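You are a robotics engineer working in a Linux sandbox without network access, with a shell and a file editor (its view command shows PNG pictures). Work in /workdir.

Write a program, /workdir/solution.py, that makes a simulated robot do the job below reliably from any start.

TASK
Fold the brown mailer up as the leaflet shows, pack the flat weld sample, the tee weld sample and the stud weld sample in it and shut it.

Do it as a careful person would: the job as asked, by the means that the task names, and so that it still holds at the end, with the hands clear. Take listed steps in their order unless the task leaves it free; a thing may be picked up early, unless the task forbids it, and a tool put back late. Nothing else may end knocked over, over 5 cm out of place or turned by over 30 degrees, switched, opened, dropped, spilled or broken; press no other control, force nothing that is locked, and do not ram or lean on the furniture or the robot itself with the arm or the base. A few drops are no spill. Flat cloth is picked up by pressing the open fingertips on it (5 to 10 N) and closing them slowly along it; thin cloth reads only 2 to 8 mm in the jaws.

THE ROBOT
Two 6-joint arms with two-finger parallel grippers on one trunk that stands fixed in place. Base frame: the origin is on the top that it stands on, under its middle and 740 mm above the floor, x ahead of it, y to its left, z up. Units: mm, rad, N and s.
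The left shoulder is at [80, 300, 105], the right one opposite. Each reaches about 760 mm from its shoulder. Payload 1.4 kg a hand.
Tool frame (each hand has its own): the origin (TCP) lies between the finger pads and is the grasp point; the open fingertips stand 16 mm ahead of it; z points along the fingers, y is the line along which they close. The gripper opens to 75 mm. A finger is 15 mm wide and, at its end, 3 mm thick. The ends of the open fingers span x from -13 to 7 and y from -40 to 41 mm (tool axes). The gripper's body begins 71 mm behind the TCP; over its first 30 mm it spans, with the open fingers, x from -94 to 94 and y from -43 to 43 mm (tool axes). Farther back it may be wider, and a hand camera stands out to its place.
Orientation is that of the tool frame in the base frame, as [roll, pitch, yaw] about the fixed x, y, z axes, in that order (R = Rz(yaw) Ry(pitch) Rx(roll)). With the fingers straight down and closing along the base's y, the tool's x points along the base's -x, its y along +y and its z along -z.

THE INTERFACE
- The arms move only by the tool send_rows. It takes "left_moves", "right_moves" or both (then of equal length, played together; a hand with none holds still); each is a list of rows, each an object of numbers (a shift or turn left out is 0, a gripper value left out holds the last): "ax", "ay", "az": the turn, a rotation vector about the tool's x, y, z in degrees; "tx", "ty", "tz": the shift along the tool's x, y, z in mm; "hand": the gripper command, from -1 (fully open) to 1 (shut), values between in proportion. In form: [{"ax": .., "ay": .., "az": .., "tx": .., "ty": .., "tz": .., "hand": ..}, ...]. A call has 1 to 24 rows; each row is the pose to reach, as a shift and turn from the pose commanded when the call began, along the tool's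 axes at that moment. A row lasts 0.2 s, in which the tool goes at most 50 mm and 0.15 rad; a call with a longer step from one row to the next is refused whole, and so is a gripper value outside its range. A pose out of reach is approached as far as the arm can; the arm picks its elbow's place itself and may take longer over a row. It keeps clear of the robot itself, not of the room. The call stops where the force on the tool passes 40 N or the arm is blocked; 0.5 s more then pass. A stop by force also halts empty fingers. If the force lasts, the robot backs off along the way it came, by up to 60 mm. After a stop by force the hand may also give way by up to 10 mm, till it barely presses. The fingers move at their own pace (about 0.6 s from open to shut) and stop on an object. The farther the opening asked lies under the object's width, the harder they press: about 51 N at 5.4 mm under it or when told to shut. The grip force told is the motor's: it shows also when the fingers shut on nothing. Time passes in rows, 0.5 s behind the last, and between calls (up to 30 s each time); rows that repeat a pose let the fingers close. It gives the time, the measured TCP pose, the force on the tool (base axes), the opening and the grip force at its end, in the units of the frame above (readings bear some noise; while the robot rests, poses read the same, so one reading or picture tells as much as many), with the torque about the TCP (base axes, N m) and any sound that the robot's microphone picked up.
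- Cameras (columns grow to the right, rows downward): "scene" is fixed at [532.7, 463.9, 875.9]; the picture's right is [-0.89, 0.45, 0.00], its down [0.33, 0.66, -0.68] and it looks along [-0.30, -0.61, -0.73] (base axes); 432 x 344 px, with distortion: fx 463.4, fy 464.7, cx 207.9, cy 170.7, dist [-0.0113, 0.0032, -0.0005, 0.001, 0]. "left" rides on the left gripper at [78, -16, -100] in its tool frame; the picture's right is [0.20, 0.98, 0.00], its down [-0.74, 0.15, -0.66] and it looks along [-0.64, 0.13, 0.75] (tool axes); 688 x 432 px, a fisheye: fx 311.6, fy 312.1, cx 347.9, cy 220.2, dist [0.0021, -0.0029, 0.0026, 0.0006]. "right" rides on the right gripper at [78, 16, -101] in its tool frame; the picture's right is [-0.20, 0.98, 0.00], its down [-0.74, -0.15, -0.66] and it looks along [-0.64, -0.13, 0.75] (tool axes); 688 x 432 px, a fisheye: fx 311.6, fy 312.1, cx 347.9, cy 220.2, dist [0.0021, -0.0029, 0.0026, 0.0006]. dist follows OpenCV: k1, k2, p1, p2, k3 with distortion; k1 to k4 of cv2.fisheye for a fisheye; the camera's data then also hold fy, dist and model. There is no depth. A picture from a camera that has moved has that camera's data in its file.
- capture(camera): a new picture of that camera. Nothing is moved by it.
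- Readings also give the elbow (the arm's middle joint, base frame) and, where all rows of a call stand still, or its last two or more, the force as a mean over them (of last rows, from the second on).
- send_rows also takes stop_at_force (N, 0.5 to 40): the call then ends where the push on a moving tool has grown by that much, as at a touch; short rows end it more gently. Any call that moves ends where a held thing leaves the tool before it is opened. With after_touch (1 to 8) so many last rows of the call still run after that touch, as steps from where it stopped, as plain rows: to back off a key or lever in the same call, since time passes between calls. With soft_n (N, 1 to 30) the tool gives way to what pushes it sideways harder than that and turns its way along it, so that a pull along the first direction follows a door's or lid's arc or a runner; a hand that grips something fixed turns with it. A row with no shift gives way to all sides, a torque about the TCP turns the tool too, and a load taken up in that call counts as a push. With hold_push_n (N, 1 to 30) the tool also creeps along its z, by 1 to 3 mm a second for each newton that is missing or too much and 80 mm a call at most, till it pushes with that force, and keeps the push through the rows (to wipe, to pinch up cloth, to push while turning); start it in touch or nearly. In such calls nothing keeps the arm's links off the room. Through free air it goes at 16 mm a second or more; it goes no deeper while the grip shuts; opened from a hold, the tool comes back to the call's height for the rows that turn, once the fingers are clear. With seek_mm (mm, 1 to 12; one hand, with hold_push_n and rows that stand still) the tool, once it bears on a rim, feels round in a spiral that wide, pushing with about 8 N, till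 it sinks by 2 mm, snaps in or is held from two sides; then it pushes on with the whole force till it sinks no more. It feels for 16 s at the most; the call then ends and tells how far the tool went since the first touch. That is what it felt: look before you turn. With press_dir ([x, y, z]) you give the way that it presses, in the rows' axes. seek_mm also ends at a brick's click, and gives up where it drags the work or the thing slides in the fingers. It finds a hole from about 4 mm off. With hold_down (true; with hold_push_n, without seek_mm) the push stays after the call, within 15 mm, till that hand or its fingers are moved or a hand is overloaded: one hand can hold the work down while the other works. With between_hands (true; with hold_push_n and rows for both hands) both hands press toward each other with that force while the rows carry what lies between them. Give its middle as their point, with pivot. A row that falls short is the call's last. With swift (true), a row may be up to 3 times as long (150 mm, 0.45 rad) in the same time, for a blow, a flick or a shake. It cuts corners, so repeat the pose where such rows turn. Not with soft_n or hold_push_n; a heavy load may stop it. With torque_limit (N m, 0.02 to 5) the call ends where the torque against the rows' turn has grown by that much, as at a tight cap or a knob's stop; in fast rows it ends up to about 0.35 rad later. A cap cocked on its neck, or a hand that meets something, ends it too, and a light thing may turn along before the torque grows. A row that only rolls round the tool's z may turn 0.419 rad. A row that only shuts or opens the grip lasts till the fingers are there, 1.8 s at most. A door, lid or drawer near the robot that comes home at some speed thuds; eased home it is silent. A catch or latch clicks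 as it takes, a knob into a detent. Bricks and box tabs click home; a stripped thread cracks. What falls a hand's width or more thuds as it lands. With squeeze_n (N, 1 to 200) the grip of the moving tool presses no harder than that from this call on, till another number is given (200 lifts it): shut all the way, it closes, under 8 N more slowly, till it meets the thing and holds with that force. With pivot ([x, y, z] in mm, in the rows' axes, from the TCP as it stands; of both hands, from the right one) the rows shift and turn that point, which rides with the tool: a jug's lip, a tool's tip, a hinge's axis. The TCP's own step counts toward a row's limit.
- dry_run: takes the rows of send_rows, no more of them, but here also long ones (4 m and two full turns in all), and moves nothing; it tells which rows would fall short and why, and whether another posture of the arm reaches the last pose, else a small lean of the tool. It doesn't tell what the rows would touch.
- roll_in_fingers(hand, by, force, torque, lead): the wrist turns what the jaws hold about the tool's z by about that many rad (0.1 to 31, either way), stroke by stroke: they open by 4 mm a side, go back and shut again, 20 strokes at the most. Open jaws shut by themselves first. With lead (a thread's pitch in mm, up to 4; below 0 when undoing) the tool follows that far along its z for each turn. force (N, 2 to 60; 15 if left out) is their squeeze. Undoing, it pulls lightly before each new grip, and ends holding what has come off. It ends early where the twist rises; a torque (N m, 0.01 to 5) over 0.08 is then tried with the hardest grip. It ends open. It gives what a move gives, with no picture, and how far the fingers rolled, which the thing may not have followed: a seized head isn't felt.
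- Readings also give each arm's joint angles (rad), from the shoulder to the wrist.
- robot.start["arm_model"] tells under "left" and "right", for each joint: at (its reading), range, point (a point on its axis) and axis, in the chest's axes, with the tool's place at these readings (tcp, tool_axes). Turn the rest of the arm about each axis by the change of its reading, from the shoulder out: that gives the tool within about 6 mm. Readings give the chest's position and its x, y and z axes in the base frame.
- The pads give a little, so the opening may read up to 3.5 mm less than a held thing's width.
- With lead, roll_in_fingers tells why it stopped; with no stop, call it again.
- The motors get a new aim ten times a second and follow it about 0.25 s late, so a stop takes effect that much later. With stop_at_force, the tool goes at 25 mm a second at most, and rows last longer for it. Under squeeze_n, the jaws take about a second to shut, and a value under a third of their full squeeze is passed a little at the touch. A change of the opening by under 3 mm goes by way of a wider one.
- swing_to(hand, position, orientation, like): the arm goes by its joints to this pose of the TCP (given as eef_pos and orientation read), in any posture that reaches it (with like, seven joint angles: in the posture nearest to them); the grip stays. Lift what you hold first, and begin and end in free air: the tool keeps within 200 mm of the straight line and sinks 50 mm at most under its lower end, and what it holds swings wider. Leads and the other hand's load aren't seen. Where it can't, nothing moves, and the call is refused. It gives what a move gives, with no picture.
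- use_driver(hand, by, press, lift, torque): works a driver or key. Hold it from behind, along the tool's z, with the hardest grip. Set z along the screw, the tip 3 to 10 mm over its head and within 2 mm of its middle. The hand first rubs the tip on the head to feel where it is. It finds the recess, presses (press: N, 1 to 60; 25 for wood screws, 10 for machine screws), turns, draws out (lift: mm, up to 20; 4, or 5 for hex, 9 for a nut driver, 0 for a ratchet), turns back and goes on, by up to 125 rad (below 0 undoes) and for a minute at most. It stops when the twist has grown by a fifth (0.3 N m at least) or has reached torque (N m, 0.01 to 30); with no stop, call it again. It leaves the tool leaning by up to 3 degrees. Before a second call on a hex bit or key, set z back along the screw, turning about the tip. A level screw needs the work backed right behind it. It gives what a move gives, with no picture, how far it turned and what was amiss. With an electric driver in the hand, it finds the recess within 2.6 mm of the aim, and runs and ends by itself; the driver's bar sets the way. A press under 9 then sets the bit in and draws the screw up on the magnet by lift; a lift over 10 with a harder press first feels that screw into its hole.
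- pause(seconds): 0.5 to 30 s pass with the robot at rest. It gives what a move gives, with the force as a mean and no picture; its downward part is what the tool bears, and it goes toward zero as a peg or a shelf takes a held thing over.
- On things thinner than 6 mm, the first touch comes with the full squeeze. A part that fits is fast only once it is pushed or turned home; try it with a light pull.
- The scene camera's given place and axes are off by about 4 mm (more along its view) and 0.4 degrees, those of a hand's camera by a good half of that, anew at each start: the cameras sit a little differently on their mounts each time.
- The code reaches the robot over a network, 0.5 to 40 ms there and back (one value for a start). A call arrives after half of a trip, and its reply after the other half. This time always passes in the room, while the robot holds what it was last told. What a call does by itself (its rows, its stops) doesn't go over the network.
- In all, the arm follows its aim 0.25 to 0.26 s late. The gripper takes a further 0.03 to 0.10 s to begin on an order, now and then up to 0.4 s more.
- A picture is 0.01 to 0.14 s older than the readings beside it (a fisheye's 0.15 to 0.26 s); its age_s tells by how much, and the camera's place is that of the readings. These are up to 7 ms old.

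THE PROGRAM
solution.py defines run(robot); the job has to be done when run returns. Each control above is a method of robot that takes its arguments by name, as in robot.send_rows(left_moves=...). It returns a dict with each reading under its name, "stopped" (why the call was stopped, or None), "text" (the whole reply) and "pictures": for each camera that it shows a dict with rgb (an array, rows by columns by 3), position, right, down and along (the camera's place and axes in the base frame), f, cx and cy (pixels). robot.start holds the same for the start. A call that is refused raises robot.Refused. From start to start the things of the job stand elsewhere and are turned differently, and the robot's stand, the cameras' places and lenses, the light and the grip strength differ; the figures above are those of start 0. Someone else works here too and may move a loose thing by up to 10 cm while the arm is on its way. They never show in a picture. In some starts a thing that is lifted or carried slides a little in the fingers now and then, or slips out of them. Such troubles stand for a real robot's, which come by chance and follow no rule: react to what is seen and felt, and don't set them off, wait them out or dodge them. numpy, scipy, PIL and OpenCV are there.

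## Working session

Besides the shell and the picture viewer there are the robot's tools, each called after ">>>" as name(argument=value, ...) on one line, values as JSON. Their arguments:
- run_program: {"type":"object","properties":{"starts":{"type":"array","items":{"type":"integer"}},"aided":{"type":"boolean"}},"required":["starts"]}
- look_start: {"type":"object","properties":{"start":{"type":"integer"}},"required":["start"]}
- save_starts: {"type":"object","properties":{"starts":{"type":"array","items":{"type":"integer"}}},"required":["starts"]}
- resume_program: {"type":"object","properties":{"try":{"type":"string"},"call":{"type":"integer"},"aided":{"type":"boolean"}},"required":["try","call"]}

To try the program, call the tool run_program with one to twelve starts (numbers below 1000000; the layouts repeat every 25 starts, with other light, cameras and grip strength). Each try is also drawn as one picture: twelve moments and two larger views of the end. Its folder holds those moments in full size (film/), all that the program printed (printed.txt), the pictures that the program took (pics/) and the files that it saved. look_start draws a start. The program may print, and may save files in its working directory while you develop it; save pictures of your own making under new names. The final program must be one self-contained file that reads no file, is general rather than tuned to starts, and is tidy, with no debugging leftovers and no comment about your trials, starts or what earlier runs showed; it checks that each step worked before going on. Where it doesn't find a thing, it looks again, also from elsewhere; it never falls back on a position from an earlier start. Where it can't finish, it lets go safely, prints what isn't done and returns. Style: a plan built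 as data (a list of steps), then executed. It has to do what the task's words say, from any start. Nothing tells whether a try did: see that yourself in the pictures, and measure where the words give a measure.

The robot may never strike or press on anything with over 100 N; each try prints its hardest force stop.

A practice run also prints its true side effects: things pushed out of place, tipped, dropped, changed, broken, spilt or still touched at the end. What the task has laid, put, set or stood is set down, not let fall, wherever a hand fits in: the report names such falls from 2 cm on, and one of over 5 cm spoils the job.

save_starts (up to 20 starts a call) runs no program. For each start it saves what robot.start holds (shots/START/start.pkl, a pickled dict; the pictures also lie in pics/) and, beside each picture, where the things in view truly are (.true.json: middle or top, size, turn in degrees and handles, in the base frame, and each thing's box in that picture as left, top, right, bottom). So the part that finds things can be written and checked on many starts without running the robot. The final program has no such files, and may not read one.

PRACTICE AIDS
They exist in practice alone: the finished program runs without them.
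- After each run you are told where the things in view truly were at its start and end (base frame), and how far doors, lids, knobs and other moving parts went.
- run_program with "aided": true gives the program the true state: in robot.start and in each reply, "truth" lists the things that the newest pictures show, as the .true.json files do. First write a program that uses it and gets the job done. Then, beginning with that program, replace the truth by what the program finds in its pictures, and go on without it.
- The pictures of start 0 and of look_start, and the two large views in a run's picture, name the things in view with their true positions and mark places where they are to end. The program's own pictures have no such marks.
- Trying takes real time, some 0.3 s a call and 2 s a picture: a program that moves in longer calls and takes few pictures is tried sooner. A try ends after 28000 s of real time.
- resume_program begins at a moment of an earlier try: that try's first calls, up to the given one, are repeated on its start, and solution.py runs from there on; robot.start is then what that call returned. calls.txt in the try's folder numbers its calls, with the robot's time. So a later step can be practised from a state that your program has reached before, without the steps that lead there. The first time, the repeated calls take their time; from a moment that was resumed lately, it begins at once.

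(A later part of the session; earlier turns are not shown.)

```bash
cd /workdir; cat src/f_eyes.py
```

```text
def make_marks():
    """Points along the flat blank's edges: (panel, panel across the edge or -1, x, y, outward x, outward y)."""
    names, marks = list(PANELS), []
    shapes = [np.float32(PANELS[name][3]) for name in names]
    for index, shape in enumerate(shapes):
        corners = shape if cv2.contourArea(shape, True) > 0 else shape[::-1]
        for a, b in zip(corners, np.roll(corners, -1, 0)):
            n, along = int(np.linalg.norm(b - a) / 5), unit(b - a)
            out = np.array([along[1], -along[0]])
            for point in (a + (b - a) * (i + 0.5) / n for i in range(n)):
                across = next((k for k, outline in enumerate(shapes) if k != index
                               and cv2.pointPolygonTest(outline, tuple(point + 3.5 * out), False) >= 0), -1)
                if across < 0 or PANELS[names[across]][0] != names[index]:
                    marks.append((index, across, *point, *out))
    return np.array(marks)


def outline(mailer):
    """Where the marks now are."""
    flat = np.c_[MARKS[:, 2:4], np.full(len(MARKS), CARD / 2), np.ones(len(MARKS))]
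    return np.einsum("nij,nj->ni", mailer.panels[OWNER, :3], flat)


def covered(frames, eye, points):
    """Which points the mailer's panels, in these frames, hide from an eye."""
    hidden = np.zeros(len(points), bool)
    for name, flat in zip(PANELS, np.linalg.inv(frames)):
        start, ends = apply(flat, eye), apply(flat, points)
        part = (CARD / 2 - start[2]) / (ends[:, 2] - start[2] + 1e-9)
        met = (start + part[:, None] * (ends - start))[:, :2]
        inside = (met @ HULLS[name][:, :2].T + HULLS[name][:, 2]).max(1) < 1.5
        hidden |= inside & (part > 0) & (part < 1) & (np.abs(ends[:, 2] - CARD / 2) > 2.5)
    return hidden


def shadowed(spheres, eye, points):
    """Which points these spheres hide from an eye."""
    middles = spheres[:, :3] - eye
    clear = np.linalg.norm(middles, axis=1) > spheres[:, 3] + 22
    lengths = np.linalg.norm(points - eye, axis=1)[:, None]
    reach = (points - eye) / lengths @ middles[clear].T
    miss = (middles[clear] ** 2).sum(1) - reach ** 2
    return ((reach > 0) & (reach < lengths) & (miss < (spheres[clear, 3] + 1.5) ** 2)).any(1)


def nudge(values):
    """A small shift (mm) and turn (degrees) as a frame."""
    return rigid(rotation(np.radians(values[3:])), values[:3])


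def twist(point, axis):
    """Turn and shift at the origin for one degree about an axis."""
    return np.radians(np.r_[axis, np.cross(point, axis)])


def nudges(frame):
    """The twists that go with a nudge's six values in a frame."""
    axes = frame[:3, :3].T
    return np.vstack([np.c_[0 * axes, axes], [twist(frame[:3, 3], axis) for axis in axes]])


MARKS = make_marks()
OWNER, ACROSS = MARKS[:, 0].astype(int), MARKS[:, 1].astype(int)
IS_CREASE = np.array([k >= 0 and PANELS[list(PANELS)[i]][0] == list(PANELS)[k] for i, k in zip(OWNER, ACROSS)])
HANGS_ON = np.array([[hinge in lineage(name) for hinge in HINGES] for name in PANELS])

# What the pictures tell, and how well it is known beforehand (mm, degrees).
UNKNOWNS = {"place": [30, 30, 8], "angles": [0.2] * len(HINGES), "scene": [4] * 3 + [0.4] * 3,
            "shake": [0.3] * 3 + [0.07] * 3}
for side in HANDS:
    UNKNOWNS |= {side: [2] * 3 + [0.25] * 3, side + " joints": [1, 1, 1, 2.7, 2.7, 2.7],
                 side + " play": [0.05, 0.05, 0.05, 0.2, 0.2, 0.2], side + " footing": [50] * 3 + [0.3, 0.4, 0.01]}
FOOTING_PITCH = -0.9
TABLE = (300, 0), 720  # middle and half size of the square that is searched for samples
ENDS = np.cumsum([len(spread) for spread in UNKNOWNS.values()])
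PART = {name: np.arange(end - len(spread), end) for (name, spread), end in zip(UNKNOWNS.items(), ENDS)}


class Eyes:
    """A Kalman filter over the mailer's place and folds and the arms' and cameras' errors, fed by edges."""

    def __init__(self, rig):
        self.rig = rig
        self.state = np.zeros(ENDS[-1])
        self.doubt = np.diag(np.concatenate(list(UNKNOWNS.values())) ** 2)
        self.posture = {hand: arm.joints for hand, arm in rig.arms.items()}
        self.random = np.random.default_rng(0)
        self.last, self.sightings, self.packed = None, {name: [] for name in SAMPLES}, {}
        self.table = np.zeros((2 * TABLE[1] // 5 + 1,) * 2)
        self.support, self.cases, self.warm = 0, [], {}
        for hand, arm in rig.arms.items():
            self.state[PART[hand + " footing"][4]] = FOOTING_PITCH
            tcp, twists = self.tool(hand)
            self.measure(arm.tcp[:3, 3] - tcp[:3, 3], (np.cross(twists[:, :3], tcp[:3, 3]) + twists[:, 3:]).T, 1.5)
        self.tell_arms()

    @property
    def mailer(self):
        return Mailer(self.state[PART["place"]], dict(zip(HINGES, self.state[PART["angles"]])))

    def forget(self, indices, values, spreads):
        self.state[indices] = values
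        self.doubt[indices, :] = self.doubt[:, indices] = 0
        self.doubt[indices, indices] = np.square(spreads)

    def measure(self, misses, moves, noise):
        """Takes in measurements, given how far the state misses them and how each unknown moves them."""
        gain = self.doubt @ moves.T @ np.linalg.inv(moves @ self.doubt @ moves.T + noise ** 2 * np.eye(len(misses)))
        self.state += gain @ misses
        self.doubt -= gain @ moves @ self.doubt

    def expect(self, name, angle, spread=8):
        """A crease has been worked and should now stand at about this angle."""
        self.forget([PART["angles"][HINGES.index(name)]], angle, spread)

    def expect_either(self, *cases):
        """A hand's next look decides between cases, each {crease: (angle, spread)}. Till then the first is taken."""
        self.cases = cases
        for name, values in cases[0].items():
            self.expect(name, *values)

    def loosen(self, names, spread):
        """These creases may have given a little."""
        for index in (PART["angles"][HINGES.index(name)] for name in names):
            self.doubt[index, index] += spread ** 2

    def spread(self, name):
        index = PART["angles"][HINGES.index(name)]
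        return np.sqrt(self.doubt[index, index])

    def disturb(self, mm=3, degrees=1.2):
        """The mailer has been touched, so it may have slid."""
        self.doubt[PART["place"], PART["place"]] += np.square([mm, mm, degrees])

    def carried(self, motion, mm=4, degrees=2):
        """The mailer has gone along with a hand."""
        frame, place = motion @ self.mailer.frame, self.mailer.place
        yaw = np.degrees(np.arctan2(frame[1, 0], frame[0, 0]))
        self.state[PART["place"]] = *frame[:2, 3], place[2] + wrap(yaw - place[2])
        self.disturb(mm, degrees)

    def tool(self, hand):
        """The tool's true frame, and how each unknown moves it."""
        arm, twists = self.rig.arms[hand], np.zeros((len(self.state), 6))
        errors = np.radians(self.state[PART[hand + " joints"]] + self.state[PART[hand + " play"]])
        tcp, points, axes = arm.chain(arm.joints + errors + arm.sag(arm.joints))
        footing = nudge(self.state[PART[hand + " footing"]])
        twists[PART[hand + " joints"]] = twists[PART[hand + " play"]] = list(map(twist, apply(footing, points), axes))
        twists[PART[hand + " footing"]] = nudges(footing)
        return footing @ tcp, twists

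    def camera(self, view, name):
        """The camera's true frame, and how each unknown moves it."""
        frame, twists = view.given, np.zeros((len(self.state), 6))
        if name in HANDS:
            tcp, twists = self.tool(name)
            frame = tcp @ inverse(self.rig.arms[name].tcp) @ frame
        frame = frame @ nudge(self.state[PART[name]] + self.state[PART["shake"]])
        twists[PART[name]] = twists[PART["shake"]] = nudges(frame)
        return frame, twists

    def edges(self, view, name, panels=np.ones(len(PANELS), bool)):
        """The mailer's edges that should show: points, their pixels and how the unknowns move these."""
        mailer, (camera, twists) = self.mailer, self.camera(view, name)
        frames, eye = mailer.panels, camera[:3, 3]
        own, next_to = frames[OWNER], frames[ACROSS]
        flat = np.c_[MARKS[:, 2:4], np.full(len(MARKS), CARD / 2), np.ones(len(MARKS))]
        points, beside = (np.einsum("nij,nj->ni", f, flat)[:, :3] for f in (own, next_to))
        out, face = np.einsum("nij,nj->ni", own[:, :3, :2], MARKS[:, 4:]), own[:, :3, 2]
        along, sight = np.cross(face, out), eye - points
        front, next_front = (np.sign((sight * f[:, :3, 2]).sum(1))[:, None] for f in (own, next_to))
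        bend = np.degrees(np.arccos((face * next_to[:, :3, 2]).sum(1).clip(-1, 1)))
        narrow = np.array([panel[:3] in ("top", "inn") for panel in PANELS])[OWNER]
        scored = IS_CREASE & (bend < 10) & (front[:, 0] > 0) & ~narrow
        folded = IS_CREASE & (bend > 30)
        cut = ~IS_CREASE & ((ACROSS < 0) | (np.linalg.norm(points - beside, axis=1) > 6))
        thick = cut & ((sight * out).sum(1) > 0)
        lift = np.where(folded[:, None], (front * face + next_front * next_to[:, :3, 2]) * 0.75, front * face)
        points = points + CARD / 2 * lift * ~thick[:, None]

        def pixels(p):
            return view.pixels(apply(inverse(camera), p))

        at = pixels(points)
        flow = np.stack([pixels(points + step) - at for step in np.eye(3)], -1)
        tangent = np.einsum("nij,nj->ni", flow, along)
        scale = view.focus[0] / np.linalg.norm(sight, axis=1)
        normals = tangent[:, ::-1] * (1, -1) / np.linalg.norm(tangent, axis=1)[:, None]
        pull = np.einsum("ni,nij->nj", normals, flow)
        widths = thick * CARD * np.abs((pull * face).sum(1)) + scored * 6 * np.abs((pull * out).sum(1))
        shown = ((scored & (widths > 3) | folded | cut) & (view.sample(view.usable, at) > 0.9) & (points[:, 2] > -1)
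                 & (np.linalg.norm(tangent, axis=1) > 0.35 * scale) & panels[OWNER])
        for side in "+-":
            if mailer.angles["top" + side] + mailer.angles["inner" + side] > 150:
                shown &= ~np.isin(OWNER, [list(PANELS).index(wall + " ear" + side) for wall in ("front", "back")])
                shown &= ~(cut & (OWNER == list(PANELS).index("inner" + side)))
        shown[shown] = ~covered(frames, eye, points[shown]) & ~shadowed(view.blockers, eye, points[shown])
        wrench = np.c_[np.cross(points, pull), pull]
        moves = -wrench @ twists.T
        moves[:, PART["place"]] = np.c_[pull[:, :2], wrench @ twist(mailer.frame[:3, 3], UP)]
        creases = [mailer.crease(hinge) for hinge in HINGES]
        moves[:, PART["angles"]] = wrench @ np.array([twist(c[:3, 3], -c[:3, 1]) for c in creases]).T * HANGS_ON[OWNER]
        noise = np.hypot(0.7, scale * np.select([cut, scored], [0.4, 0.7], 1.2))
        return SimpleNamespace(**{key: value[shown] for key, value in dict(
            points=points, out=out, at=at, normals=normals, widths=widths, scored=scored, cut=cut, moves=moves,
            noise=noise, owner=OWNER).items()})

    @staticmethod
    def matches(view, edges, windows):
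        """For each edge point the four strongest edges across it: their offsets in pixels and strengths."""
        offsets = np.arange(-windows.max() - 1, windows.max() + 1.1, 0.5)
        normals = edges.normals[:, None]
        line = edges.at[:, None] + normals * offsets[:, None]
        half = normals * np.maximum(edges.widths, 2)[:, None, None] / 2

        tangents = normals[..., ::-1] * (1, -1)

        def slope(pixels, blur):
            return sum(view.slope(pixels + k * tangents, normals, blur) for k in (-2, 0, 2)) / 3

        def band(fall, rise):
            return np.sqrt(np.maximum(-fall, 0) * np.maximum(rise, 0))

        step = np.abs(slope(line, 0.9)) / 0.1
        score = band(slope(line - half, 2.5), slope(line + half, 2.5))
        flutes = np.sort([band(*(view.slope(line + side * 0.8 * half + k * tangents, normals, 0.9) for side in (-1, 1)))
                          for k in (-4, -2, 0, 2, 4)], axis=0)[-2] / np.where(edges.widths < 3, 0.07, 0.14)[:, None]
        thick = np.maximum(flutes, np.minimum(step, np.where(edges.widths < 3, 1.2, 0.5)[:, None]))
        strength = np.where(edges.scored[:, None], np.minimum(score / 0.022, 1 + score),
                            np.where(edges.widths[:, None] > 1, thick, step)) * view.sample(view.usable, line)
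        peaks = (strength >= maximum_filter1d(strength, 7)) & (strength > 0.45) & (np.abs(offsets) < windows[:, None])
        best = np.argsort(-strength * peaks, axis=1)[:, :4]
        return offsets[best], np.take_along_axis(np.minimum(strength, 1.3) / 1.3 * peaks, best, 1)

    def roughly(self, view, name, prior, share):
        """Draws many guesses at the unknowns and closes in on those that put most edges on edges."""
        edges = self.edges(view, name)
        values, vectors = np.linalg.eigh(self.doubt)
        root = vectors * np.sqrt(values.clip(1e-9))
        _, sizes, ways = np.linalg.svd(edges.moves @ root, full_matrices=False)
        ways = ways[:max(1, (sizes > 5).sum())].T
        effect = np.float32(edges.moves @ root @ ways)
        lead = ways.T @ np.linalg.solve(root, self.state - prior)
        offsets, strengths = map(np.float32, self.matches(
            view, edges, (3 * share * np.linalg.norm(effect, axis=1) + 4).clip(0, 70)))
        guesses = self.random.normal(0, 1.2 * share, (2500, ways.shape[1]))
        for _ in range(7):
            moved = np.float32(guesses) @ effect.T
            blur = np.maximum(0.3 * moved.std(0), 1.5)
            fit = np.max([s / (1 + ((moved - o) / blur) ** 2) for o, s in zip(offsets.T, strengths.T)], 0)
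            order = np.argsort(((guesses + lead) ** 2).sum(1) - fit.sum(1))[:40]
            best = guesses[order]
            guesses = best[self.random.integers(0, 40, 900) * self.random.integers(1, 41, 900) // 40]
            guesses = guesses + self.random.normal(0, 0.6 / np.sqrt(40), (900, 40)) @ (best - best.mean(0))
        self.state += root @ ways @ best[:10].mean(0)

    def swing(self, view, name, hinge, prior):
        """Tries a crease at all its likely angles and keeps the one that puts most edges on edges."""
        index, spread = PART["angles"][HINGES.index(hinge)], self.spread(hinge)
        loose = [k for k, h in enumerate(HINGES) if self.spread(h) > 4 and h not in lineage(hinge)]
        counted = HANGS_ON[:, HINGES.index(hinge)] & ~HANGS_ON[:, loose].any(1)
        best = []
        for angle in prior[index] + np.arange(-3.5 * spread, 3.5 * spread, 2.5):
            self.state[index] = angle
            edges = self.edges(view, name, counted)
            support = -((angle - prior[index]) / spread) ** 2 / 2
            if len(edges.at):
                offsets, strengths = self.matches(view, edges, 3 * edges.noise + 1)
                support += np.sum((strengths / (1 + (offsets / (2 * edges.noise[:, None])) ** 2)).max(1) - 0.3)
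            best.append((support, angle))
        self.state[index] = max(best)[1]

    def finely(self, view, name, prior, window):
        """One robust least-squares step. Gives the edges, which of them were found, and the new doubt."""
        edges = self.edges(view, name)
        offsets, strengths = self.matches(view, edges, window * edges.noise + 1)
        nearest = (strengths / (1 + (offsets / window) ** 2)).argmax(1)[:, None]
        offsets, strengths = (np.take_along_axis(a, nearest, 1)[:, 0] for a in (offsets, strengths))
        known, step = np.linalg.inv(self.doubt), np.zeros(len(prior))
        for slack in (window / 2, window / 3, 1):
            misses = (offsets - edges.moves @ step) / edges.noise
            weights = strengths / (1 + (misses / slack) ** 2) ** 2
            share = np.bincount(edges.owner, np.abs(misses) + 9 * (strengths == 0) < 2 * slack)[edges.owner]
            weights *= (share > 0.45 * np.bincount(edges.owner)[edges.owner] + 2) / (2 * edges.noise) ** 2
            doubt = np.linalg.inv(known + edges.moves.T * weights @ edges.moves)
            step = doubt @ (edges.moves.T @ (weights * offsets) + known @ (prior - self.state))
        self.state += step
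        return edges, (strengths > 0) & (np.abs(misses) < 1.5), (doubt + doubt.T) / 2

    def fit(self, view, name, prior, share=1.0):
        """Fits the mailer to a picture. Gives False, and is back at the prior, where it doesn't match."""
        loose = [hinge for hinge in HINGES if self.spread(hinge) > 4]
        stages = [(self.roughly, prior, share), (self.roughly, prior, 0.35 * share)]
        stages += [(self.swing, hinge, prior) for hinge in loose]
        for stage, *values in stages + [(self.finely, prior, window) for window in (5, 3, 2.5)]:
            if len(self.edges(view, name).at) < 30:
                self.state = prior
                return False
            result = stage(view, name, *values)
        edges, found, doubt = result
        self.support = found.sum() - 1.5 * (~found).sum()
        if np.average(found, weights=1 + 2 * edges.cut) < 0.66:
            self.state = prior
            return False
        self.doubt = doubt
        return True

    def search(self, view, name, mm, degrees):
        """Looks for the mailer far from where it was, in a plan view of the picture."""
        camera, mailer, cell = self.camera(view, name)[0], self.mailer, 3
        points = outline(mailer)
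        along = np.einsum("nij,nj->ni", mailer.panels[OWNER, :3, :2], MARKS[:, :3:-1] * (-1, 1))
        use = ((ACROSS < 0) | IS_CREASE & (points[:, 2] > 20)) & (np.abs(along[:, 2]) < 0.3)
        use &= ~covered(mailer.panels, camera[:3, 3], points)
        arms, along, layers = (points - mailer.frame[:3, 3])[use], along[use], np.round(points[use, 2] / 12)
        n, margin = mm // cell, 310 // cell
        steps = np.arange(-n - margin, n + margin + 1) * cell
        ground = np.stack(np.meshgrid(steps + mailer.place[0], steps + mailer.place[1], indexing="ij"), -1)
        maps = {}
        for layer in np.unique(layers):
            plane = np.dstack([ground, np.full(ground.shape[:2], 12 * layer + 2)])
            at = view.pixels(apply(inverse(camera), plane))
            level = cv2.GaussianBlur(view.sample(view.level, at), (0, 0), 0.9)
            usable = cv2.erode(view.sample(view.usable, at), np.ones((5, 5), np.uint8))
            dx, dy = np.gradient(level)
            for k in range(12):
                across, lengthwise = (np.abs(dx * cosd(15 * k + a) + dy * sind(15 * k + a)) for a in (90, 0))
                edge = np.float32(np.minimum((across - lengthwise) / 0.04, 1).clip(0) * usable)
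                edge = cv2.dilate(edge, np.ones((3, 3), np.uint8))
                maps[layer, k] = edge - cv2.blur(edge, (15, 15))
        best = []
        for yaw in np.arange(-degrees, degrees + 1, 3):
            cells = np.round(apply(turn(UP, yaw), arms)[:, :2] / cell).astype(int) + margin
            bins = np.round((np.degrees(np.arctan2(along[:, 1], along[:, 0])) + yaw) / 15).astype(int) % 12
            score = sum(maps[layer, k][i:i + 2 * n + 1, j:j + 2 * n + 1]
                        for (i, j), layer, k in list(zip(cells, layers, bins))[::2])
            i, j = np.unravel_index(score.argmax(), score.shape)
            best.append((score.max(), (i - n) * cell, (j - n) * cell, yaw))
        return mailer.place + max(best)[1:]

    def locate(self, view, name, mm, degrees):
        """Fits the mailer to a picture after a wide search. A small shift is put down to the camera."""
        state, doubt = self.state.copy(), self.doubt.copy()
        place = self.search(view, name, mm, degrees)
        self.state[PART["place"]] = place
        moves = self.edges(view, name).moves
        seen = moves @ (self.state - state)
        step = np.linalg.solve(np.linalg.inv(doubt) + moves.T @ moves / 900, moves.T @ seen / 900)
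        if step @ np.linalg.solve(doubt, step) + np.sum((seen - moves @ step) ** 2) / 900 < (50 if self.unaimed(name) else 16):
            self.state, prior = state + step, state
        else:
            self.forget(PART["place"], place, [30, 30, 8])
            prior = self.state.copy()
        if self.fit(view, name, prior, 0.5 if self.unaimed(name) else 0.25):
            return True
        self.state, self.doubt = state, doubt
        return False

    def unaimed(self, name):
        return name in HANDS and np.trace(self.doubt[np.ix_(*[PART[name + " joints"]] * 2)]) > 18

    def see_fingers(self, view, hand):
        """Learns from the open fingertips' pixels how the camera sits on its hand."""
        arm = self.rig.arms[hand]
        for sign in (-1, 1):
            tip = apply(inverse(view.given) @ arm.tcp, (6.5, sign * (arm.width / 2 + 1.5), 15.5))
            mount = self.state[PART[hand]]
            at = [view.pixels(apply(inverse(nudge(mount + step)), tip)) for step in np.vstack([np.zeros(6), np.eye(6)])]
            seen = view.fingertip(at[0])
            if seen is not None:
                moves = np.zeros((2, len(self.state)))
                moves[:, PART[hand]] = (at[1:] - at[0]).T
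                self.measure(seen - at[0], moves, 0.7)

    def age(self, name):
        """Lets the passing errors fade as the arm moves, and the folded creases creep."""
        self.forget(PART["shake"], 0, UNKNOWNS["shake"])
        bent = PART["angles"][np.abs(self.state[PART["angles"]]) > 3]
        self.doubt[bent, bent] += 1
        if name in HANDS:
            joints, play = self.rig.arms[name].joints, PART[name + " play"]
            kept = np.exp(-np.linalg.norm(joints - self.posture[name]) / 0.8)
            self.posture[name] = joints
            self.state[play] *= kept
            self.doubt[play, :] *= kept
            self.doubt[:, play] *= kept
            self.doubt[play, play] += (1 - kept ** 2) * np.square(UNKNOWNS[name + " play"])

    def tell_arms(self):
        self.rig.mailer = self.mailer
        for hand, arm in self.rig.arms.items():
            before = arm.tip()
            arm.offsets = np.radians(self.state[PART[hand + " joints"]] + self.state[PART[hand + " play"]])
            arm.footing = nudge(self.state[PART[hand + " footing"]])
            arm.goal = arm.tip() @ inverse(before) @ arm.goal

    def take(self, name):
        self.rig.wait(0.5)
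        self.age(name)
        view = View(self.rig.robot.capture(camera=name)["pictures"][name], self.rig.spheres())
        self.warm[name] = max(view.warm, self.warm.get(name, 0))
        view.warm = max(view.warm, self.warm[name] - 0.03)
        return view

    def look(self, name):
        """Takes a picture and fits the mailer to it. Gives whether that worked."""
        view = self.take(name)
        prior, fits = (self.state, self.doubt), []
        for case in self.cases if self.cases and name in HANDS else [{}]:
            self.state, self.doubt = map(np.copy, prior)
            for crease, values in case.items():
                self.expect(crease, *values)
            if not self.unaimed(name) and self.fit(view, name, self.state.copy()) or self.locate(view, name, 120, 30):
                fits.append((self.support, self.state, self.doubt))
        self.state, self.doubt = max(fits, key=lambda fit: fit[0])[1:] if fits else prior
        if fits and name in HANDS:
            self.cases = []
        self.tell_arms()
        self.last = view, self.camera(view, name)[0]
        return bool(fits)

    def glance(self, name):
        """Takes a picture for the samples alone."""
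        view = self.take(name)
        self.tell_arms()
        self.last = view, self.camera(view, name)[0]

    def plan(self, middle, half, cell, inside=False):
        return Plan(*self.last, self.mailer, middle, half, cell, inside)

    def samples_in(self, plan):
        """The samples that a plan of the last picture shows, as {name: (fit, place)}."""
        found = {}
        for x, y, _ in plan.blobs(5):
            rough = self.plan((x, y), 110, 2)
            fit, place, name = max((*rough.match(name, [(x, y, yaw) for yaw in range(0, PERIOD[name], 15)]), name)
                                   for name in SAMPLES)
            if fit > 0.45:
                fit, place = self.plan(place, 84, 1).match(name, [np.add(place, (0, 0, a)) for a in range(-10, 11, 2)])
                found[name] = max((fit, place), found.get(name, (0,)))
        return found

    def note_table(self):
        """Notes the samples and the free table in the last picture."""
        plan = self.plan(*TABLE, 5)
        self.table += plan.seen * np.where(plan.odd < 0.3, 1, -1)
        for name, sighting in self.samples_in(plan).items():
            self.sightings[name].append(sighting)

    def sample(self, name):
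        """Where one clear sighting, or several that agree, put a sample; else None."""
        seen = self.sightings[name]
        weight, _, place = max([(sum(f - 0.45 for f, p in seen if np.hypot(*np.subtract(p, place)[:2]) < 30), fit, place)
                                for fit, place in seen], default=(0, 0, None))
        return place if weight > 0.3 else None

    def sample_inside(self, name):
        """Where in the mailer's frame the last picture shows a sample on its floor; else None."""
        x, y, yaw = self.mailer.place
        plan = self.plan((x, y), 170, 2, True)
        for known in set(self.packed) - {name}:
            plan.blank_out(known, self.on_table(self.packed[known]))
        fit, place = plan.match(name, [(x, y, yaw + a) for a in range(0, PERIOD[name], 10)])
        return (*apply(inverse(self.mailer.frame), (*place[:2], 0))[:2], place[2] - yaw) if fit > 0.45 else None

    def on_table(self, place):
        """A place in the mailer's frame, as one on the table."""
        return np.r_[apply(self.mailer.frame, (*place[:2], 0))[:2], place[2] + self.mailer.place[2]]

    def free(self, points):
        """How far points of the table are from anything that wasn't seen to be bare table."""
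        i, j = np.moveaxis(np.round((points[..., :2] - TABLE[0] + TABLE[1]) / 5).astype(int), -1, 0)
        return 5 * cv2.distanceTransform(np.uint8(self.table > 0), cv2.DIST_L2, 3)[i, j]
```

```bash
cd /workdir; cat src/h_pack.py src/i_shut.py src/y_plan.py
```

```text
    def find_sample(self, name):
        """Where a sample lies on the table. Looks around for it if that isn't known."""
        eyes, lookouts = self.eyes, self.look_around()
        while eyes.sample(name) is None:
            hand = next(lookouts, None)
            if not hand:
                raise Trouble("the %s sample isn't to be seen" % name)
            eyes.glance(hand)
            eyes.note_table()
        return eyes.sample(name)

    def reach(self, hand, place):
        return np.hypot(*(place[:2] - self.rig.arms[hand].foot[:2]))

    def best_grasp(self, hand, name):
        """How awkward a sample is for a hand, and the values of the least awkward grasp."""
        place, options = planar(*self.eyes.sample(name)), []
        for lean, roll, half in product((0, 12, 25, 38), (0, 8, -8, 16, -16), (0, 180)):
            tip = place @ grasp(name, lean, roll, half)
            room = self.rig.room(hand, [tip, tip @ shift(z=-50)], (), SAMPLES[name][0] + 34)
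            options.append((lean + 1.2 * abs(roll) + roll ** 2 / 12 + 4 * max(0, 14 - room) - 0.02 * min(room, 60), (lean, roll, half)))
            if options[-1][0] < 0:
                break
        cost, values = min(options)
        return cost + 0.1 * max(0, self.reach(hand, self.eyes.sample(name)) - 420), values

    def pick(self, hand, name):
        """Grips a sample from above and lifts it. Gives the fingertips' pose in the sample's frame."""
        rig, eyes, arm, (across, weight, _) = self.rig, self.eyes, self.rig.arms[hand], SAMPLES[name]
        for _ in range(4):
            place = self.find_sample(name)
            cost, (lean, roll, half) = self.best_grasp(hand, name)
            if cost > HOPELESS:
                raise Trouble("the %s hand has no room at the %s sample" % (hand, name))
            tip = planar(*place) @ grasp(name, lean, roll, half)
            rig.make_way(hand, [tip])
            rig.travel(hand, tip @ shift(z=-70), across + 34)
            eyes.glance(hand)
            fit, seen = eyes.samples_in(eyes.plan(place, 220, 5)).get(name, (0, None))
            eyes.sightings[name] = [(1, seen)] if fit > 0.55 else []
            if fit > 0.55 and max(np.hypot(*np.subtract(seen, place)[:2]), abs(wrap(seen[2] - place[2], 180))) < 20:
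                break
        else:
            raise Trouble("the %s sample isn't where it was seen" % name)
        half += 180 * (abs(wrap(seen[2] - place[2])) > 90)
        tip = self.picked_at = planar(*seen) @ grasp(name, lean, roll, half)
        rig.move(hand, [tip @ shift(z=-28)], rest=1)
        rig.settle(hand)
        rig.move(hand, [tip], mm=12, rest=1)
        rig.grip(hand, 0)
        self.check_grip(hand, name)
        arm.load = np.array([(x, 0, 11, 16) for x in (-40, -16, 8, 32)], float)
        rig.move(hand, [shift(z=20) @ tip], push=weight * UP, mm=10)
        return grasp(name, lean, 0, half)

    def check_grip(self, hand, name):
        arm = self.rig.arms[hand]
        if abs(arm.width - SAMPLES[name][0] + 1) > 3.5:
            arm.load = POLE[:0]
            raise Trouble("the %s sample isn't in the %s hand" % (name, hand))

    def set_down(self, hand, name, goal):
        """Lowers the sample in a hand till the fingertips are at a pose, and lets go of it."""
        rig, (across, weight, _) = self.rig, SAMPLES[name]
        self.check_grip(hand, name)
        rig.settle(hand)
        rig.move(hand, [shift(z=10) @ goal], push=weight * UP, mm=14, rest=1)
        rig.settle(hand)
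        self.check_grip(hand, name)
        rig.move(hand, [goal], mm=3, rest=2)
        rig.arms[hand].load = POLE[:0]
        rig.grip(hand, across + 8)
        rig.move(hand, [goal @ shift(z=-25), goal @ shift(z=-85)], mm=14)

    def in_the_way(self, points):
        """Which points of the table the hands or the flat blank will pass over while it is folded."""
        taken = np.linalg.norm(points[..., :2] - FOR_FLAPS[:2], axis=-1) < 250
        for place in path(self.mailer.place, FOR_FLAPS) + path(FOR_FLAPS, FOR_FIRST_SIDE):
            flat = apply(inverse(place), points)[..., :2]
            for hull in HULLS.values():
                taken |= (flat @ hull[:, :2].T + hull[:, 2]).max(-1) < 32
        return taken

    def free_spot(self, hand, name, hold):
        """A place on bare table and out of the way where a hand can set a sample down; or None."""
        rig, eyes, (x, y, _) = self.rig, self.eyes, self.rig.arms[hand].foot
        spots = np.array([(x + reach * cosd(bearing), y + reach * sind(bearing), bearing + yaw)
                          for reach in range(170, 380, 15) for bearing in range(-90, 91, 5) for yaw in (0, 90)])
        points = np.array([footprint(name, spot) for spot in spots])
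        room = eyes.free(points).min(1)
        for known in (footprint(k, eyes.sample(k)) for k in SAMPLES if k != name and eyes.sample(k) is not None):
            room = np.minimum(room, np.linalg.norm(points[:, :, None] - known, axis=3).min((1, 2)) - 22)
        cost = (0.02 * np.linalg.norm(spots[:, :2] - eyes.sample(name)[:2], axis=1) - np.minimum(room, 26)
                + 0.04 * np.abs(np.hypot(spots[:, 0] - x, spots[:, 1] - y) - 270)
                - 0.06 * np.linalg.norm(spots[:, :2] - FOR_FLAPS[:2], axis=1).clip(0, 400))
        usable = (room > 12) & ~self.in_the_way(points).any(1)
        for spot in spots[usable][np.argsort(cost[usable])[:40]]:
            rooms = [min(rig.room(hand, [planar(*spot) @ turn(UP, half) @ tip], (), 60)
                         for tip in (hold, pose(hold[:3, 3], -UP, hold[:3, 0]))) for half in (0, 180)]
            if max(rooms) > 15:
                return (*spot[:2], spot[2] + 180 * np.argmax(rooms))
        return None

    def set_aside(self, name):
        """Moves a sample to a place where it is out of the way and easy to take."""
        rig, eyes, lookouts = self.rig, self.eyes, self.look_around()
        grasps = sorted((*self.best_grasp(hand, name), hand) for hand in HANDS)
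        if grasps[0][0] > HOPELESS:
            eyes.sightings[name] = []
            raise Trouble("neither hand has room at the %s sample" % name)
        while True:
            spots = [(hand, self.free_spot(hand, name, grasp(name, lean, 0, half)))
                     for cost, (lean, _, half), hand in grasps if cost < min(HOPELESS, grasps[0][0] + 45)]
            hand, spot = next(((hand, spot) for hand, spot in spots if spot), (None, None))
            if spot:
                break
            hand = next(lookouts, None)
            if not hand:
                raise Trouble("there is no free place for the %s sample" % name)
            eyes.glance(hand)
            eyes.note_table()
        hold = self.pick(hand, name)
        spot = self.free_spot(hand, name, hold) or spot
        rig.make_way(hand, [planar(*spot) @ hold])
        rig.travel(hand, shift(z=40) @ planar(*spot) @ hold, over=48, push=SAMPLES[name][1] * UP)
        self.set_down(hand, name, planar(*spot) @ hold)
        eyes.sightings[name] = [(1, spot)]
        eyes.disturb(2, 1)

    def clear_away(self, name):
        """Sets a sample aside if it lies where the mailer is to be folded, or where it is awkward to take."""
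        if (self.in_the_way(footprint(name, self.find_sample(name))).any()
                or min(self.best_grasp(hand, name)[0] for hand in HANDS) > 10):
            self.set_aside(name)

    def pack(self, name, x, y, roll):
        """Lays a sample on the mailer's floor, x toward the hand that brought the tee or brings this one."""
        rig, eyes = self.rig, self.eyes
        self.drag(FOR_PACKING, 18)
        self.find_sample(name)
        if min(self.best_grasp(hand, name)[0] for hand in HANDS) > 24:
            self.set_aside(name)
        hand = min(HANDS, key=lambda hand: self.best_grasp(hand, name)[0])
        side = rig.arms[hand].side
        x *= np.sign(eyes.packed["tee"][0]) if "tee" in eyes.packed else side
        hold = self.pick(hand, name)
        hold = turn(UP, 180 * (hold[0, 0] * side < 0)) @ hold

        def goal():
            return self.mailer.frame @ shift(x, y - 15, CARD) @ turn(AHEAD, roll) @ shift(y=15) @ hold

        rig.make_way(hand, [goal()])
        self.approach(hand, lambda: goal() @ shift(z=-85), over=100, push=SAMPLES[name][1] * UP)
        self.set_down(hand, name, goal())
        eyes.sightings[name] = []
        self.see(hand)
        if eyes.sample_inside(name) is None:
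            print("The %s sample was set down in the mailer, but the picture doesn't show it clearly." % name)
        eyes.packed[name] = (x, y, 0) if eyes.sample_inside(name) is None else eyes.sample_inside(name)

    def fold_tuck(self, hand, side):
        """Grips the upright tuck flap from the side and rolls it over till its crease has set."""
        rig, sign = self.rig, -int(side + "1")

        def hold(angle=None):
            mailer = self.mailer.but({} if angle is None else {"tuck": angle, "lid": -angle / 20})
            return mailer.flap("tuck") @ pose((36, 54 * sign, 0), (-sind(12), -sign * cosd(12), 0), np.array([-1.0, 0, 0]))

        if self.mailer.angles["tuck"] > 62:
            return
        self.drag(FOR_TUCK)
        self.take_hold(hand, hold, 50, "tuck flap", blind=True)
        rig.move(hand, [hold(angle) for angle in np.linspace(self.mailer.angles["tuck"], 140, 8)[1:]], degrees=7.7)
        rig.wait(14)
        if not rig.arms[hand].gripping:
            raise Trouble("the tuck flap has slipped from the %s hand" % hand)
        rig.move(hand, [hold(angle) for angle in np.linspace(140, 84, 4)[1:]], degrees=7.7, rest=1)
        rig.grip(hand, 30)
        rig.move(hand, [hold(84) @ shift(z=-70)])
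        self.eyes.expect("tuck", 77)
        self.eyes.loosen(["lid"], 5)
        self.eyes.disturb(10, 3)
        self.eyes.look("scene")

    def fold_wing(self, hand, side):
        """Folds a wing in, far enough for it to pass inside the side wall."""
        if self.mailer.angles["wing" + side] > 80:
            return
        self.hold_front(other(hand), FOR_PACKING)
        for _ in range(3):
            self.curl_wing(hand, side)
            if self.mailer.angles["wing" + side] > 80:
                break
        self.let_go(other(hand))
        if self.mailer.angles["wing" + side] < 80:
            raise Trouble("the wing doesn't stay in")

    def curl_wing(self, hand, side):
        """Curls a wing far round between the jaws and holds it till its crease has set. The lid gives way to that."""
        rig, name, sign = self.rig, "wing" + side, int(side + "1")
        first = min(self.mailer.angles[name], 80) - 16

        def at(angle, given=1):
            given *= np.interp(angle, (45, 90), (1, 0.35))
            crease = between(self.mailer.crease(name), self.mailer.but({"back": 91, "lid": 5}).crease(name), given)
            return curl(crease @ shift(y=-13 * sign), angle, np.interp(angle, (50, 90), (38, 33)), -38 * sign, -1,
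                        np.interp(angle, (120, 147), (22, 0)))

        rig.make_way(hand, [at(angle)[0] for angle in (0, 90, 146)])
        self.approach(hand, lambda: at(first, 0)[0] @ shift(z=-50), at(first)[1], over=130)
        rig.move(hand, [at(first, 0)[0] @ shift(z=-36)], rest=1)
        rig.settle(hand)
        rig.move(hand, [at(first, 0)[0]], mm=15)
        for angles in ((0, 10, 20), (32, 44, 56), (68, 80, 90, 100)):
            if angles[0] > first:
                push = 3.5 * self.mailer.but({name: angles[-1]}).flap(name)[:3, 2]
                rig.move(hand, *zip(*map(at, angles)), push=push, mm=10, rest=1)
        rig.move(hand, *zip(*map(at, (112, 124, 136, 147, 154, 160))), mm=10, rest=1)
        rig.wait(14)
        rig.move(hand, *zip(*map(at, (130, 110, 90, 70))), mm=12)
        rig.move(hand, [at(70)[0] @ shift(z=-60)])
        self.eyes.expect_either({name: (92, 2.5)}, {name: (15, 6)})
        self.eyes.loosen(["lid", "back"], 4.1)
        self.eyes.disturb(4, 2)
        self.see(hand)

    def lower_lid(self, hand, sign):
        """Curls the tuck flap over and swings the lid down with it between the jaws, till the flap is inside."""
        rig = self.rig

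        def curling():
            back, lid, tuck = (self.mailer.angles[name] for name in ("back", "lid", "tuck"))
            return [over_lid(self.mailer, sign, back, lid, min(0, back + lid - 90), angle)
                    for angle in np.linspace(min(tuck, 100) - 9, 121, 6)]

        rig.make_way(hand, [curling()[0][0], over_lid(self.mailer, sign, 90, 73, 28)[0]])
        self.approach(hand, lambda: curling()[0][0] @ shift(z=-40), curling()[0][1], over=curling()[0][0][2, 3] + 25)
        rig.settle(hand)
        rig.move(hand, *zip(*curling()), mm=12, rest=1)
        mailer, back, lid = self.mailer, self.mailer.angles["back"], self.mailer.angles["lid"]
        self.eyes.expect_either(*LID_CASES)
        stops = [(back, lid, min(0, back + lid - 90)), (90, np.clip(lid + 12, 28, 60), 28), (90, max(52, lid + 14), 28),
                 (90, 73, 28)]
        for first, last in zip(stops, stops[1:]):
            rig.move(hand, *zip(*(over_lid(mailer, sign, *values) for values in np.linspace(first, last, 5)[1:])),
                     push=-3 * UP, mm=10, degrees=4, rest=1)
            rig.settle(hand, 3)
        rig.move(hand, *zip(*(on_lid(mailer, sign, 90, 73, slant, 71, width)
                              for slant, width in np.linspace((28, 34), (73, 64), 6)[1:])), push=-4 * UP, degrees=5, rest=1)
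        rig.settle(hand, 3)

    def press_lid(self, hand, sign):
        """Presses the lid home with a fingertip that stands over it, and holds it till its crease has set."""
        rig, mailer = self.rig, self.mailer
        rig.move(hand, *zip(*(on_lid(mailer, sign, 90, lid, lid, 71, 64) for lid in (78, 84, 90))), push=-7 * UP, mm=6,
                 rest=1)
        rig.move(hand, [rig.arms[hand].goal], push=-12 * UP, rest=1)
        rig.wait(20)
        rig.rise(hand, 165)
        self.eyes.expect_either(*LID_CASES)
        self.eyes.disturb(4, 2)
        self.see(hand)

    def shut(self, hand, side):
        """Shuts the lid with the wings and the tuck flap inside."""
        rig, sign = self.rig, int(side + "1")
        if self.mailer.angles["lid"] < 15:
            self.drag(FOR_LID, 18)
        if self.mailer.angles["lid"] < 62:
            self.lower_lid(hand, sign)
            self.press_lid(hand, sign)
        for _ in range(2):
            if 62 < self.mailer.angles["lid"] < 80:
                rig.travel(hand, shift(z=15) @ on_lid(self.mailer, sign, 90, 73, 73, 71, 64)[0], 64, over=130)
                rig.settle(hand)
                self.press_lid(hand, sign)
        if self.mailer.angles["lid"] < 62:
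            raise Trouble("the lid has sprung open")


# ---------------------------------------------------------------- the plan

# (what is done, the creases that may be anywhere if it fails, the action, its values)
PLAN = [
    ("find the mailer", [], Job.find_mailer),
    ("aim the right hand", [], Job.survey, "right"),
    ("aim the left hand", [], Job.survey, "left"),
    ("clear the flat sample away", [], Job.clear_away, "flat"),
    ("clear the tee sample away", [], Job.clear_away, "tee"),
    ("clear the stud sample away", [], Job.clear_away, "stud"),
    ("raise the front wall", ["front"], Job.raise_flap, "front", 55),
    ("square the front wall", ["front"], Job.raise_flap, "front", 80, FOR_FLAPS),
    ("raise the first side's edge", ["inner+"], Job.raise_flap, "inner+", 32, FOR_FLAPS),
    ("raise the second side's edge", ["inner-"], Job.raise_flap, "inner-", 32, FOR_FLAPS),
    ("fold the first back ear", ["back ear+"], Job.raise_flap, "back ear+", 82, FOR_FLAPS),
    ("fold the second back ear", ["back ear-"], Job.raise_flap, "back ear-", 82, FOR_FLAPS),
    ("fold the first front ear", ["front ear+"], Job.fold_ear, "left", "+"),
    ("fold the second front ear", ["front ear-"], Job.fold_ear, "right", "-"),
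    ("fold the back wall and one side", ["back", "outer-", "top-", "inner-"], Job.fold_side, "left", "-"),
    ("fold the other side", ["outer+", "top+", "inner+"], Job.fold_side, "right", "+"),
    ("pack the flat sample", [], Job.pack, "flat", 10, 31, 20),
    ("pack the tee sample", [], Job.pack, "tee", 41, -16, 0),
    ("pack the stud sample", [], Job.pack, "stud", -22, -16, 0),
    ("fold the tuck flap", ["lid", "tuck"], Job.fold_tuck, "left", "-"),
    ("fold the first wing", ["wing-"], Job.fold_wing, "left", "-"),
    ("fold the second wing", ["wing+"], Job.fold_wing, "right", "+"),
    ("shut the lid", [], Job.shut, "right", "+"),
    ("take the hands away", [], Job.stand_clear),
]
ATTEMPTS = 4


def carry_out(job, what, loose, action, *values):
    """Does a step, if need be several times. Gives whether it worked."""
    for attempt in range(ATTEMPTS):
        try:
            if attempt:
                job.recover(loose)
            action(job, *values)
            return True
        except (Trouble, job.rig.robot.Refused) as trouble:
            print("Trying to %s: %s." % (what, trouble))
    return False


def run(robot):
    job = Job(robot)
    for index, step in enumerate(PLAN):
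        if not carry_out(job, *step):
            with suppress(Trouble, robot.Refused):
                job.stand_clear()
            print("Not done: " + "; ".join(step[0] for step in PLAN[index:]) + ".")
            return
    print("The mailer is folded, packed and shut.")
```

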